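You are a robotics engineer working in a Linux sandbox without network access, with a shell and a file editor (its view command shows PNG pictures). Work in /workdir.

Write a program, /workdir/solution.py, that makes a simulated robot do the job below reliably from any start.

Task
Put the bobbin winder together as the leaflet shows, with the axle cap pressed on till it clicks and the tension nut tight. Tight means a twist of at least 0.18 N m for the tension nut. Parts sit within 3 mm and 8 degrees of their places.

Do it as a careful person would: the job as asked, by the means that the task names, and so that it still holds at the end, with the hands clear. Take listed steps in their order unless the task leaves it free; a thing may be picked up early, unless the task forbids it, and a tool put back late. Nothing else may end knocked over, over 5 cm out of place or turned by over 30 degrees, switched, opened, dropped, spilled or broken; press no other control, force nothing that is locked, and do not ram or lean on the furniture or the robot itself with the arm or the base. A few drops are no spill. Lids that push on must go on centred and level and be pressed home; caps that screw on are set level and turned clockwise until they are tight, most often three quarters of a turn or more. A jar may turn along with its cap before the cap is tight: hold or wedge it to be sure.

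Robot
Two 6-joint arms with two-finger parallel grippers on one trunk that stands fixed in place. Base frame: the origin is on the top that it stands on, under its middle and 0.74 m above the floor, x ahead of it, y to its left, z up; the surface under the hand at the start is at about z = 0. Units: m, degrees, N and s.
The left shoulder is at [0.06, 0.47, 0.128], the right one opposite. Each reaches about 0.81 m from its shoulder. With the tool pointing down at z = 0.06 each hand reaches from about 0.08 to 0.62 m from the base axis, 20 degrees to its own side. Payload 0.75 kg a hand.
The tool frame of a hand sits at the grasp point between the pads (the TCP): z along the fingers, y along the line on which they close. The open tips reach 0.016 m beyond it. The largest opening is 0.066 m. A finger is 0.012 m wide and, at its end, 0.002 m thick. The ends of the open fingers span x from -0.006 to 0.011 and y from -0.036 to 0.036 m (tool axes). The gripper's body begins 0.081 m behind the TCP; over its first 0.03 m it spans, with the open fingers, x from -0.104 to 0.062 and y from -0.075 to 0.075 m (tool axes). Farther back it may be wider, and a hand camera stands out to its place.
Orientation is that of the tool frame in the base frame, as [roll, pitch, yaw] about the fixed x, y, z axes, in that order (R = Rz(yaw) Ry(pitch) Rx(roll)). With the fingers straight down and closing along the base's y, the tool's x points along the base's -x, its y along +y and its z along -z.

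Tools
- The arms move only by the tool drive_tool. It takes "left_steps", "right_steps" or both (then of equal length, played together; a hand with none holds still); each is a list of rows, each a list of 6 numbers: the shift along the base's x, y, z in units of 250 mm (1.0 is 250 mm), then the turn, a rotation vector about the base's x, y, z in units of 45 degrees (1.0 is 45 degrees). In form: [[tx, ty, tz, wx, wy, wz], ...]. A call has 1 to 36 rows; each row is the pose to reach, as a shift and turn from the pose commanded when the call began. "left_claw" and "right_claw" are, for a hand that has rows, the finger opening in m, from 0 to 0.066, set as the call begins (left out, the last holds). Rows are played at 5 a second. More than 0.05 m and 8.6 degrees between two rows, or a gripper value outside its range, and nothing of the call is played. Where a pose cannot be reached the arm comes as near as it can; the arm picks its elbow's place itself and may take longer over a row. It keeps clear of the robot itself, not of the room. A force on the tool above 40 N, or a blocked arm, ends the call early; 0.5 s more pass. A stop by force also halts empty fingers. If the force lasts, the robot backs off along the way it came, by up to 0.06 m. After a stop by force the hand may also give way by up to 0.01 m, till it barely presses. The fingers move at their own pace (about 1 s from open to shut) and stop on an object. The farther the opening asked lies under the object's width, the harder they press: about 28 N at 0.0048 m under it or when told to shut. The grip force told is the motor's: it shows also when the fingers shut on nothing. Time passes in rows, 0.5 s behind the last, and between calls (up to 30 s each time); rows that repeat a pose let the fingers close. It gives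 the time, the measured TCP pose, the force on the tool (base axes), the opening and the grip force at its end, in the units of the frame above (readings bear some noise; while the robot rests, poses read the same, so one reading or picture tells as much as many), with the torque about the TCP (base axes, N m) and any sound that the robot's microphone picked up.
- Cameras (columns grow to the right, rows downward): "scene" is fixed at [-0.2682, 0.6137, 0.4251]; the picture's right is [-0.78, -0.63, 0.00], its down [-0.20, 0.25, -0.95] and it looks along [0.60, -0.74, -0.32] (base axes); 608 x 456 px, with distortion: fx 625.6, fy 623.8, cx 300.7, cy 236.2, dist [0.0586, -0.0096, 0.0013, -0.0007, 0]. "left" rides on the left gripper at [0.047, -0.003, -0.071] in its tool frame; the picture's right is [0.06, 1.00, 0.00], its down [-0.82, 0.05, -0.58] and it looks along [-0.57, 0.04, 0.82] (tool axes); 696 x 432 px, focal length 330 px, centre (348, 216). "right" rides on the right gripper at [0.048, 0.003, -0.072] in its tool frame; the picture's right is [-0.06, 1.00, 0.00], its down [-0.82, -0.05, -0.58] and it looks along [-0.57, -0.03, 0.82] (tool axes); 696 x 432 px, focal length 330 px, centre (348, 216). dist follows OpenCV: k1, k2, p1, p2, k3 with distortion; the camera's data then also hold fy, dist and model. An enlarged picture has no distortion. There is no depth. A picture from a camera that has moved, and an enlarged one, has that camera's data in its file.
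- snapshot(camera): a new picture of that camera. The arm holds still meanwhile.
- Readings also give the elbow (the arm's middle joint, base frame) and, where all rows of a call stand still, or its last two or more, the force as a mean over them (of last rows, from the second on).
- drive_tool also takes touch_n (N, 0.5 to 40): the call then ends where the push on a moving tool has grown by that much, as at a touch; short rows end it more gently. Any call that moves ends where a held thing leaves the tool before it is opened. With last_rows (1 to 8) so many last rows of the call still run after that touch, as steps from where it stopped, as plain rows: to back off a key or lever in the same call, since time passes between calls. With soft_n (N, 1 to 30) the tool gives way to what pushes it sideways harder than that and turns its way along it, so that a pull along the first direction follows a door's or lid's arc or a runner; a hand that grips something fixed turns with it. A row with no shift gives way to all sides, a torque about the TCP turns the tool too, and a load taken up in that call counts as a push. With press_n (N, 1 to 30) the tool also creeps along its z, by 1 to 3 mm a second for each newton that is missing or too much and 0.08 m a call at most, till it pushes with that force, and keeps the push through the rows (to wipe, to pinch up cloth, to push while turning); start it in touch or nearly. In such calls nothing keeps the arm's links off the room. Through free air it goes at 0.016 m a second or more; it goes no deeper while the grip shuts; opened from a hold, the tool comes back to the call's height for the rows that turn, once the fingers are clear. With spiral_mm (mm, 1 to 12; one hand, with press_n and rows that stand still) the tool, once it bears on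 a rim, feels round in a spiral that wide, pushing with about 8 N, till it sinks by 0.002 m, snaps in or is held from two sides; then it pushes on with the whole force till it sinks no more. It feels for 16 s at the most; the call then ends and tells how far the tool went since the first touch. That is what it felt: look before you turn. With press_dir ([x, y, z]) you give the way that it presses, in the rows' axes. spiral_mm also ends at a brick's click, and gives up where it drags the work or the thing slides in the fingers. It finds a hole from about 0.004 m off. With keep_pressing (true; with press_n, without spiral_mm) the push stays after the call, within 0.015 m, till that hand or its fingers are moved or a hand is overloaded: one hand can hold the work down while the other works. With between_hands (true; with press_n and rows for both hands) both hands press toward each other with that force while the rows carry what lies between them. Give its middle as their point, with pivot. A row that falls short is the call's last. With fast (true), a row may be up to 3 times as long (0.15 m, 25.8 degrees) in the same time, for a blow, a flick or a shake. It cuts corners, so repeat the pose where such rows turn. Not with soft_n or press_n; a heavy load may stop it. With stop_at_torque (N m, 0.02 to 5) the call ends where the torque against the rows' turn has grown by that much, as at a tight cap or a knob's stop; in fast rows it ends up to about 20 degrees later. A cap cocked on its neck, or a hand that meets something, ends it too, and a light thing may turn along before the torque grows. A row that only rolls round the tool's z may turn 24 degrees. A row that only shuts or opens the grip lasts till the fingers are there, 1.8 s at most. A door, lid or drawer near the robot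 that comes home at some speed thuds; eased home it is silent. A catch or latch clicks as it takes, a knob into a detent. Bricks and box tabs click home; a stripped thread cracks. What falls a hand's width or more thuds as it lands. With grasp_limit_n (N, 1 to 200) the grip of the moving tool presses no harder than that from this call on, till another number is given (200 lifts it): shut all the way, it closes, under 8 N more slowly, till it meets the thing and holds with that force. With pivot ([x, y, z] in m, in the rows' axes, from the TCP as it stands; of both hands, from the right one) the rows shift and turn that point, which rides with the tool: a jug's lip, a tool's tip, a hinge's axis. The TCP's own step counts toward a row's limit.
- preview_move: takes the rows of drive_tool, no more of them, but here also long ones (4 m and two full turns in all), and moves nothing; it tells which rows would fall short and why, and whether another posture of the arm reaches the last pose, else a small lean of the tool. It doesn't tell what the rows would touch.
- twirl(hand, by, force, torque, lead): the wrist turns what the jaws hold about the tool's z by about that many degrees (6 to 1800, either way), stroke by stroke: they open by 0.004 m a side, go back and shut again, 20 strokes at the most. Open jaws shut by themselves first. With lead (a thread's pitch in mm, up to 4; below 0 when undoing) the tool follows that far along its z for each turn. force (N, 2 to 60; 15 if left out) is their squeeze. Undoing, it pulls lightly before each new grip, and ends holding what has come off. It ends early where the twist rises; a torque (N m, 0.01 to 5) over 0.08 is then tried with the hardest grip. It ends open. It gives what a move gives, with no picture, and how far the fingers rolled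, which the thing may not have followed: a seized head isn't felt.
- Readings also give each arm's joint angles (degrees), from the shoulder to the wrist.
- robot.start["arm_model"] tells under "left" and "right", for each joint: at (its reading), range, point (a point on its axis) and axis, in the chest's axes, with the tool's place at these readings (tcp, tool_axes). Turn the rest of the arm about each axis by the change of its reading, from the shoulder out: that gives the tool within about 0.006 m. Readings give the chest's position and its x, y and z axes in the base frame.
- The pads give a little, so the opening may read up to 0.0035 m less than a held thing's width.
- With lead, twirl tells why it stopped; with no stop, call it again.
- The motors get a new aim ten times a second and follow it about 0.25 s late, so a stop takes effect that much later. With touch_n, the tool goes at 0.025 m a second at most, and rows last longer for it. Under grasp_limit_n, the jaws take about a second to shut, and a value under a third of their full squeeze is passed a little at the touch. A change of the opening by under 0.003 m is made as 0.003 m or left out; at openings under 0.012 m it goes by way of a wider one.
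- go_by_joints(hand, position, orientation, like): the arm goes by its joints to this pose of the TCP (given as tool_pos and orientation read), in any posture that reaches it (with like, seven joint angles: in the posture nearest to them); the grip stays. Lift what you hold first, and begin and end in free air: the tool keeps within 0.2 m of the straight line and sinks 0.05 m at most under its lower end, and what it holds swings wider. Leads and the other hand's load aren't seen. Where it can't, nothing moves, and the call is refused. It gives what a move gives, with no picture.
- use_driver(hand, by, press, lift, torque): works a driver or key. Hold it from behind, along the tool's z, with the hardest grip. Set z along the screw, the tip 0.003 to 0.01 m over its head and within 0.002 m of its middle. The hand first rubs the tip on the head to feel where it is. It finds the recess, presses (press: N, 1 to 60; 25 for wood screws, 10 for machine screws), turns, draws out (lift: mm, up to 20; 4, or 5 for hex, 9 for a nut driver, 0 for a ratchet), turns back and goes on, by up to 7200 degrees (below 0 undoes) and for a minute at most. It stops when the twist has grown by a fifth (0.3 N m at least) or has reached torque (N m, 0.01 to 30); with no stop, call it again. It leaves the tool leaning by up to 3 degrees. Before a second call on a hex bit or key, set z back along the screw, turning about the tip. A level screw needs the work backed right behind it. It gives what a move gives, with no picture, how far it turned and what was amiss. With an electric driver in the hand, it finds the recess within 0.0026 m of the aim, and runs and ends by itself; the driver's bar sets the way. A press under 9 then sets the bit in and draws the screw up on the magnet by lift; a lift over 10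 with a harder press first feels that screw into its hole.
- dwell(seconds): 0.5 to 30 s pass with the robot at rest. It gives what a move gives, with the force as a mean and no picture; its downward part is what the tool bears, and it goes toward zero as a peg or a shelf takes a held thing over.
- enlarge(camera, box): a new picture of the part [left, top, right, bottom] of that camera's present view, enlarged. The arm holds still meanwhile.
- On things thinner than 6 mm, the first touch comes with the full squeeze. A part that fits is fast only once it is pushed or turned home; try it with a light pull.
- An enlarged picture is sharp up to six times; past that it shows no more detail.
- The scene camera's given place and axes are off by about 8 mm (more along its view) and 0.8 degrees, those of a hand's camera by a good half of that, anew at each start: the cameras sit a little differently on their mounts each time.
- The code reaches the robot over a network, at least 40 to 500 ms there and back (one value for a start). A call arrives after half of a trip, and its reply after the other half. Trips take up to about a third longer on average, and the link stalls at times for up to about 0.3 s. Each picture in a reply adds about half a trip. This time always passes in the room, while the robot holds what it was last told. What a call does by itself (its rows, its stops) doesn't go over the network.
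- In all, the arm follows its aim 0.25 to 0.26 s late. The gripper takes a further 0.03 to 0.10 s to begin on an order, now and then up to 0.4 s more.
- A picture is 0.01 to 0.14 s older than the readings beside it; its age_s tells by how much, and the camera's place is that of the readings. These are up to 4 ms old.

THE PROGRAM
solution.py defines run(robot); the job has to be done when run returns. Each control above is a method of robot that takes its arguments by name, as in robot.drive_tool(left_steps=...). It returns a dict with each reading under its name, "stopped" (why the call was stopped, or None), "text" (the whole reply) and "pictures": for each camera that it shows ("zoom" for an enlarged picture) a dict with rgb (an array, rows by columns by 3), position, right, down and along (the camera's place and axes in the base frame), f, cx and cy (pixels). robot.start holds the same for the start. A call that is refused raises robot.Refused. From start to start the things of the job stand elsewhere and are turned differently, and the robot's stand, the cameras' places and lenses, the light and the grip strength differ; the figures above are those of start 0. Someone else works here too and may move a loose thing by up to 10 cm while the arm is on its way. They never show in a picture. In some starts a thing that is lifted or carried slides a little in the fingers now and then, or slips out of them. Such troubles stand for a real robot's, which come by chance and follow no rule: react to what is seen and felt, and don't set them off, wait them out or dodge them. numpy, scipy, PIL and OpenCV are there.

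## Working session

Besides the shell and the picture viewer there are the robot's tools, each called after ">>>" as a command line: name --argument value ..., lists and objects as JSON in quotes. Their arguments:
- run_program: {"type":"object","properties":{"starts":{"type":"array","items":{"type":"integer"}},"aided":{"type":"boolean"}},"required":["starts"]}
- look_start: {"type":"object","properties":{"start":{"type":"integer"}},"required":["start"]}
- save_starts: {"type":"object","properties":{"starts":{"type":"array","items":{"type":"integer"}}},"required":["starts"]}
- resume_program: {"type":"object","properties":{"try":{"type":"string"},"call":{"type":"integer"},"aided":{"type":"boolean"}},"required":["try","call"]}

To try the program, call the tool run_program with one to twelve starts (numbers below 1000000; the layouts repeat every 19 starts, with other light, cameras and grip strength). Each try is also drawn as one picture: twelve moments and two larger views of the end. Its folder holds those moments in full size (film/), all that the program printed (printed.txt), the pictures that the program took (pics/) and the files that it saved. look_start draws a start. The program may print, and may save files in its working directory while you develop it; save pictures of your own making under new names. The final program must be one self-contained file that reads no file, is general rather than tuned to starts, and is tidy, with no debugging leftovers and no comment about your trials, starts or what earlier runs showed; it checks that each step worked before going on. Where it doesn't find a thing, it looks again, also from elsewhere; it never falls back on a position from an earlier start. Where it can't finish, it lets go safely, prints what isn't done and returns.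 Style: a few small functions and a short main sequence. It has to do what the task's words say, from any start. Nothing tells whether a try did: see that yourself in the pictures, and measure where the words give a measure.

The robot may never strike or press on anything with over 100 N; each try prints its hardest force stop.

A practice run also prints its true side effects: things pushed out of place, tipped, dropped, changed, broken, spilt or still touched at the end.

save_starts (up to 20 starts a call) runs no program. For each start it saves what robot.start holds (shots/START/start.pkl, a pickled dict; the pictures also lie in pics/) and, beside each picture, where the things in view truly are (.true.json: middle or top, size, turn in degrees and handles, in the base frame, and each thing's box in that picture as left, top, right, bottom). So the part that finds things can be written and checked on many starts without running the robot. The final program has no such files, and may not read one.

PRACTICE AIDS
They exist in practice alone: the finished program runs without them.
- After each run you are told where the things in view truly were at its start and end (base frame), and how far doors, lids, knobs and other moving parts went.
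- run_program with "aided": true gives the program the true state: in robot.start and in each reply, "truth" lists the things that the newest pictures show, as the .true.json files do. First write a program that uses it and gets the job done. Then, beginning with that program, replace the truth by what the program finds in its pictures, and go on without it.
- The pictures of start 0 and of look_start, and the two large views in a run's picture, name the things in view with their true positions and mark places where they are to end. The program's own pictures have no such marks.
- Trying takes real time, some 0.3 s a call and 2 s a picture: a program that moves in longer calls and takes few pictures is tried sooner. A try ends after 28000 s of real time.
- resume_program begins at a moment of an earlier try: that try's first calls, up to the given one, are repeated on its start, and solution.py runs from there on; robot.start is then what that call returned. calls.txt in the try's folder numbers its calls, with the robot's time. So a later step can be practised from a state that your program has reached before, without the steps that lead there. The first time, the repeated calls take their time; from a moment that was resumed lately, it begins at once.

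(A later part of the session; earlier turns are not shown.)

>>> run_program --starts '[10]' --aided true

```text
start 10: the program ran to its end; ended at 1039 s after 717 calls; force stops 0; side effects: none; picture: runs/026_start10/film.png
truly, at the start (base frame, m): winder base middle [0.205, 0.015, 0.042], turned -24.0 degrees; crank wheel middle [0.33, -0.166, 0.027], turned -90.0 degrees; tyred spindle middle [0.158, -0.306, 0.027], turned 177.0 degrees; brass bobbin middle [0.172, -0.192, 0.02], turned -90.0 degrees; tension disc middle [0.242, 0.228, 0.016], turned -90.0 degrees; tension disc middle [0.242, 0.158, 0.016], turned -90.0 degrees; spool felt middle [0.317, 0.228, 0.017], turned -90.0 degrees; thread spool middle [0.383, 0.031, 0.034], turned 10.0 degrees; axle cap middle [0.082, -0.215, 0.014], turned -168.0 degrees; tension nut middle [0.183, 0.316, 0.008], turned 147.0 degrees; bobbin winder board middle [0.242, -0.022, 0.009], turned -90.0 degrees; bobbin winder leaflet middle [0.53, -0.002, 0.133], turned -88.0 degrees; blue toddler t-shirt middle [0.289, -0.506, 0.032], its own corners (two of the hem, then the upper outer ends) [[0.368, -0.502, 0.001], [0.296, -0.51, 0.001], [0.24, -0.408, 0.001], [0.344, -0.583, 0.001]], the middle of its top edge [0.205, -0.483, 0.005], 20% lying open
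truly, at the end (base frame, m): winder base middle [0.226, 0.048, 0.042], turned -40.0 degrees; crank wheel middle [0.266, 0.015, 0.051], turned -40.0 degrees; tyred spindle middle [0.222, 0.051, 0.051], turned 84.0 degrees; brass bobbin middle [0.222, 0.051, 0.062], turned 149.0 degrees; tension disc middle [0.158, 0.064, 0.05], turned -75.0 degrees; tension disc middle [0.158, 0.064, 0.046], turned -141.0 degrees; spool felt middle [0.317, 0.228, 0.017], turned -90.0 degrees; thread spool middle [0.383, 0.031, 0.034], turned 10.0 degrees; axle cap middle [0.266, 0.015, 0.07], turned 5.0 degrees; tension nut middle [0.158, 0.063, 0.065], turned -87.0 degrees; bobbin winder board middle [0.242, -0.022, 0.009], turned -90.0 degrees; blue toddler t-shirt middle [0.289, -0.506, 0.032], its own corners (two of the hem, then the upper outer ends) [[0.368, -0.502, 0.001], [0.296, -0.51, 0.001], [0.24, -0.408, 0.001], [0.344, -0.583, 0.001]], the middle of its top edge [0.205, -0.483, 0.005], 20% lying open; bobbin winder leaflet middle [0.53, -0.002, 0.133], turned -88.0 degrees
d 0.3 -0.0 -1.3 tilt 2.3 share 0.92 90
  [639] in hand 5.8 0.1 13.6 axis 1.0 -0.6 gap 19.2
  [641] measure bobbin moved -0.1 -0.3 0.1 tilt 7.3 share 0.70 69
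  [641] in hand 5.9 0.1 13.3 axis 1.0 -0.6 gap 19.2
  [643] base moved 0.3 -1.2 -0.1 0.43 -0.06 0.04 share 0.95 144 sd 0.08 0.15 0.21
  [645] measure bobbin moved 0.3 -0.0 -0.6 tilt 1.6 share 0.90 88
  [645] in hand 5.8 0.1 13.6 axis 1.0 -0.5 gap 19.2
  [651] over pin 2.7 -6.7 7.4
  [652] lowered -2.1 2.6 2.9
  [653] seated short 3.6
  [658] measure bobbin moved -0.7 -0.6 3.1 tilt 0.3 share 0.82 123
  [661] base moved 0.1 -1.2 0.4 -0.19 -0.26 0.17 share 0.95 176 sd 0.19 0.16 0.13
  [662] measure bobbin moved -0.4 -1.5 4.1 tilt 0.8 share 1.00 120
  [665] base moved -0.2 1.8 -0.4 -0.20 0.30 -0.17 share 0.95 202 sd 0.10 0.11 0.17
  [666] measure bobbin moved -0.3 0.5 4.2 tilt 1.4 share 0.99 144
  [666] PLAN bobbin left 330 0 0.0
  [669] measure bobbin moved -0.1 -0.7 -0.9 tilt 1.3 share 0.88 134
  [671] measure bobbin moved -0.1 -0.1 -1.0 tilt 0.8 share 0.77 119
  [677] at grasp -1.5 -1.7 -0.9
  [680] measure bobbin moved -0.0 0.2 -1.7 tilt 1.9 share 0.88 78
  [680] in hand 4.5 0.1 11.5 axis 1.0 -0.4 gap 18.5
  [682] measure bobbin moved 0.1 -0.5 -2.2 tilt 7.5 share 0.74 68
  [682] in hand 4.5 0.1 13.7 axis 0.8 -0.2 gap 18.5
  [684] base moved 0.5 -1.8 0.2 0.43 -0.01 0.02 share 0.94 143 sd 0.08 0.14 0.19
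  [686] measure bobbin moved 0.1 -0.0 -0.9 tilt 1.5 share 0.84 77
  [686] in hand 4.3 0.1 14.0 axis 1.0 -0.1 gap 18.5
  [692] over pin -1.7 1.0 -2.3
  [693] lowered -1.8 2.5 5.5
  [695] measure bobbin moved -0.0 -0.5 -0.4 tilt 0.9 share 0.84 77
  [695] in hand 4.3 0.0 14.0 axis 1.0 -0.1 gap 18.5
  [701] over pin 1.2 -1.6 3.8
  [702] lowered -1.2 2.8 -2.2
  [703] seated short 1.2
  [708] measure bobbin moved -0.5 -0.6 3.0 tilt 0.3 share 0.78 120
  [711] base moved -0.1 -1.0 0.7 -0.25 -0.21 0.16 share 0.95 171 sd 0.19 0.16 0.14
  [712] measure bobbin moved -0.5 -1.1 4.3 tilt 0.5 share 0.99 119
  [715] base moved -0.2 1.7 -0.7 -0.19 0.24 -0.18 share 0.95 205 sd 0.10 0.10 0.17
  [716] measure bobbin moved -0.4 0.7 4.0 tilt 1.8 share 0.95 140
Traceback (most recent call last):
  File "solution.py", line 1416, in run
    try: _run(_Robot(robot))
         ~~~~^^^^^^^^^^^^^^^
  File "solution.py", line 1355, in run
    fit_on(bench, part)
    ~~~~~~^^^^^^^^^^^^^
  File "solution.py", line 1321, in fit_on
    raise Trouble(f"the {part.name} is not in its place")
<run_path>.Trouble: the bobbin is not in its place
```

```bash
cd /workdir && grep -v "truth {" runs/026_start10/printed.txt | grep -v "measure" | cut -c1-130 | head -150
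```

```text
  [31] calib 11 -0.5 0.5 -0.4 -0.9 1.1 -0.5 | 0.4 -0.6 0.5 1.8 -3.1 -2.4 | tilt 0.1 0.2 0.0 -0.1 -0.1 -0.1 rms 1.05 3.1 base 209.3
  [31] board 246.0 -18.6 1.0 0.6
  [31] SLIDE 35.0 45.0 0.0 left 315 0
  [36] base moved 0.4 -0.8 0.8 -0.18 0.30 0.01 share 0.88 361 sd 0.04 0.04 0.11
  [46] base moved -0.2 -0.3 1.0 0.14 0.01 -0.41 share 0.25 107 sd 0.08 0.13 0.50
  [46] base moved -0.8 -1.9 -0.2 0.14 0.22 -14.12 share 0.87 354 sd 0.04 0.05 0.12
  [46] PLAN tyred spindle right 240 12 0.4
  [54] at grasp 0.1 0.1 0.8
  [57] in hand -1.8 -0.1 32.7 axis 11.7 -0.0 gap 14.7
  [59] in hand -1.9 -0.0 32.4 axis 11.9 0.0 gap 14.7
  [61] base moved -0.6 0.8 -0.3 -0.24 -0.04 0.05 share 0.94 261 sd 0.06 0.05 0.13
  [63] in hand -1.9 -0.0 32.5 axis 11.9 -0.0 gap 14.7
  [69] over pin 0.8 -0.3 -1.1
  [70] lowered 0.2 -1.2 0.4
  [71] seated short 2.1
  [76] PLAN crank wheel right 150 0 0.0
  [82] at grasp 0.3 -0.6 0.4
  [85] in hand 2.4 -0.1 30.2 axis 0.0 -0.1 gap 25.0
  [87] in hand 2.4 -0.1 30.2 axis 0.0 -0.1 gap 25.0
  [89] base moved 0.9 1.1 -0.8 -0.01 -0.00 -0.05 share 0.59 40 sd 0.17 0.23 1.01
  [89] base moved 0.9 1.1 -0.9 -0.01 0.05 -0.05 share 0.58 39 sd 0.24 0.45 1.86
the winder base is not where it was; trying again
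  [101] PLAN crank wheel right 180 12 0.7
  [108] at grasp 0.4 -0.2 0.0
  [111] in hand -2.2 -0.2 29.6 axis 11.9 0.1 gap 24.5
  [113] in hand -2.1 -0.1 29.6 axis 11.8 -0.2 gap 24.5
  [115] base moved 1.3 1.3 -1.2 -0.17 -0.28 0.38 share 0.65 76 sd 0.34 0.29 0.51
  [117] in hand -2.1 -0.1 29.6 axis 11.9 -0.2 gap 24.5
  [123] over pin -0.3 -0.6 -3.2
  [124] lowered -0.6 -0.5 5.0
  [126] in hand -2.1 -0.1 29.6 axis 11.9 -0.1 gap 24.5
  [128] over pin -0.0 0.2 0.1
  [129] lowered -1.5 0.2 5.2
  [131] in hand -2.1 -0.1 29.6 axis 11.9 -0.1 gap 24.5
  [137] over pin 0.7 0.6 1.2
  [138] lowered 0.4 -0.1 6.4
  [140] in hand -2.1 -0.1 29.6 axis 11.9 -0.2 gap 24.5
  [143] over pin -0.3 -0.4 0.9
  [144] lowered -1.1 -0.4 4.7
  [146] in hand -2.1 -0.1 29.6 axis 11.9 -0.1 gap 24.5
  [152] over pin -1.2 -0.8 -3.7
  [153] lowered -1.4 -0.1 2.2
  [154] seated short 3.1
  [159] PLAN axle cap right 150 12 1.0
  [167] at grasp 0.6 0.2 -1.0
  [170] in hand 2.9 -0.2 18.3 axis 12.6 0.5 gap 20.8
  [173] in hand 2.9 -0.2 18.4 axis 12.4 0.5 gap 20.8
  [175] base moved -0.4 0.2 -0.2 0.23 -0.31 -0.14 share 0.82 185 sd 0.11 0.07 0.20
  [177] in hand 2.9 -0.2 18.4 axis 12.5 0.4 gap 20.8
  [182] over pin -0.5 0.0 0.0
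  [183] lowered -0.1 0.2 5.3
  [185] in hand 2.9 -0.2 18.4 axis 12.5 0.4 gap 20.8
  [185] over pin 0.0 0.4 1.4
  [186] lowered -1.2 -0.7 2.3
  [187] seated short 2.1
  [198] press 5 -0.2 -0.7 3.8 [1.0, 6.7, 13.2] None
  [200] PLAN tension disc left 120 12 0.5
  [207] at grasp 0.4 -0.5 1.3
  [210] in hand 2.0 0.1 13.2 axis 12.0 -0.2 gap 28.5
  [212] in hand 2.2 -0.0 12.7 axis 12.4 2.0 gap 28.5
  [214] base moved -0.6 -2.6 1.8 -0.12 0.14 -0.33 share 0.98 227 sd 0.05 0.06 0.29
  [216] in hand 3.6 0.1 10.7 axis 11.6 0.1 gap 28.5
  [221] over pin -0.1 0.3 0.2
  [222] lowered -0.3 -0.8 -0.0
  [223] seated short -0.0
  [231] base moved -0.2 -0.7 -0.3 -0.21 -0.15 0.23 share 0.79 115 sd 0.16 0.13 0.36
  [232] PLAN second tension disc left 30 12 0.4
  [240] at grasp -0.5 -0.2 0.4
  [243] in hand 2.8 0.0 12.2 axis 11.6 0.4 gap 28.0
  [245] in hand 2.9 0.0 12.0 axis 11.3 0.4 gap 28.0
  [247] base moved -0.0 0.8 0.2 0.21 0.10 -0.22 share 1.00 192 sd 0.15 0.11 0.44
  [249] in hand 2.9 0.1 12.0 axis 11.2 0.2 gap 28.0
  [255] over pin 0.8 0.5 -0.6
  [256] lowered 0.3 0.1 -0.6
  [257] seated short 0.4
  [262] PLAN tension nut left 300 -24 2.5
  [268] at grasp 0.0 0.4 -0.5
  [271] in hand 6.1 0.1 17.3 axis -23.6 -0.3 gap 25.0
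  [274] in hand 6.1 0.1 17.4 axis -23.6 -0.3 gap 25.0
  [276] base moved -0.1 -0.7 0.1 -0.13 0.04 0.24 share 0.79 135 sd 0.17 0.21 0.37
  [278] in hand 6.2 0.1 17.4 axis -23.6 -0.3 gap 25.0
  [281] over pin 0.2 -0.0 -0.8
  [282] lowered -0.0 0.2 0.6
  [283] seated short 0.3
  [292] base moved 1.1 -0.1 0.6 0.13 0.15 -0.19 share 0.99 120 sd 0.15 0.13 0.22
the tension nut does not come tight; trying again
a move of the left arm was refused: row 2 steps farther than a row can; nothing moved; trying again
  [336] PLAN tension nut left 150 12 1.0
  [346] at grasp -0.0 -0.5 -1.3
  [349] in hand 1.2 0.0 17.3 axis 9.7 0.1 gap 24.8
  [351] in hand 1.2 0.1 17.3 axis 9.6 -0.1 gap 24.8
  [353] base moved -0.3 0.2 0.1 0.06 0.04 -0.04 share 1.00 92 sd 0.57 1.60 2.49
  [355] in hand 1.2 0.1 17.3 axis 9.7 -0.1 gap 24.8
  [361] over pin -0.0 -0.0 0.4
  [362] lowered -0.6 1.7 0.9
  [363] seated short 4.8
  [372] base moved 0.7 -0.3 -0.0 -0.02 -0.06 -0.11 share 1.00 91 sd 0.18 0.15 0.32
  [382] stroke -1.2 2.9 4.5 0.02 26.0
  [384] twist 0.09 25.0
  [385] twist 0.12 24.8
  [386] twist 0.09 24.8
  [387] twist 0.06 24.8
  [388] twist 0.05 24.8
  [389] twist 0.05 24.8
  [390] twist 0.07 24.8
  [391] twist 0.09 24.8
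  [392] twist 0.08 24.8
  [393] twist 0.04 24.8
  [397] stroke -0.5 2.3 -0.5 0.06 24.3
  [403] stroke -1.9 6.5 -2.0 0.05 23.8
  [405] twist 0.19 22.7
  [406] twist 0.19 22.7
  [407] twist 0.22 22.7
  [415] base moved 0.2 -0.1 -1.0 -0.02 -0.08 1.38 share 0.12 20 sd 1.81 0.58 2.00
  [415] base moved -1.6 3.9 -0.3 0.14 -0.31 -1.96 share 0.92 143 sd 0.15 0.10 0.18
  [419] base moved 0.3 0.8 -1.0 0.21 0.19 -0.20 share 0.97 229 sd 0.07 0.06 0.14
  [420] PLAN bobbin right 165 0 0.3
  [427] at grasp -0.6 0.1 -0.6
  [430] in hand 2.6 -0.1 9.9 axis 1.2 1.9 gap 19.2
  [433] in hand 2.5 -0.1 10.1 axis 1.4 2.1 gap 19.2
  [435] base moved 0.9 1.3 -0.1 -0.14 -0.27 0.11 share 0.97 137 sd 0.07 0.10 0.17
  [437] in hand 2.5 -0.1 9.9 axis 1.3 2.1 gap 19.2
  [443] over pin 1.4 -0.7 -1.8
  [444] lowered 1.3 -0.0 7.1
  [446] in hand 2.5 -0.1 10.0 axis 1.4 2.0 gap 19.2
  [447] over pin -0.4 -0.3 -0.9
  [448] lowered 0.2 -1.0 -0.1
  [449] seated short 2.4
  [458] base moved -1.3 -1.8 -0.9 -0.10 0.01 -0.09 share 0.95 174 sd 0.22 0.15 0.17
  [462] base moved -0.7 2.0 1.4 -0.07 0.11 0.15 share 1.00 168 sd 0.24 0.21 0.12
  [463] PLAN bobbin left 330 0 0.0
  [475] at grasp -2.5 -1.6 0.1
  [478] in hand 3.0 0.1 11.7 axis 1.1 -0.8 gap 19.2
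  [480] in hand 3.1 0.1 11.5 axis 1.2 -1.0 gap 19.2
  [482] base moved 1.3 -1.4 -0.3 0.46 0.10 -0.17 share 0.95 148 sd 0.07 0.12 0.14
  [484] in hand 2.9 0.1 11.8 axis 1.2 -0.9 gap 19.2
  [490] over pin -0.7 1.3 -2.2
  [491] lowered -1.2 2.3 5.8
  [493] in hand 2.9 0.1 11.7 axis 1.3 -0.7 gap 19.2
  [495] over pin -0.2 0.3 0.1
  [496] lowered -1.4 2.1 -0.1
  [497] seated short 3.3
  [505] base moved -0.1 -1.3 0.7 -0.10 -0.04 0.29 share 0.95 172 sd 0.20 0.17 0.14
  [509] base moved 0.0 1.9 -0.5 -0.13 0.23 -0.19 share 0.95 205 sd 0.09 0.10 0.16
  [510] PLAN bobbin left 330 0 0.0
  [521] at grasp -1.9 0.8 -3.2
  [524] in hand 0.9 0.0 8.6 axis 1.9 -1.6 gap 19.2
  [526] in hand 0.9 0.1 8.6 axis 1.9 -1.8 gap 18.5
  [528] base moved -0.2 -1.1 0.5 0.11 0.16 0.13 share 1.00 135 sd 0.26 0.30 0.20
  [530] in hand 0.8 0.1 8.7 axis 2.1 -1.7 gap 18.5
```

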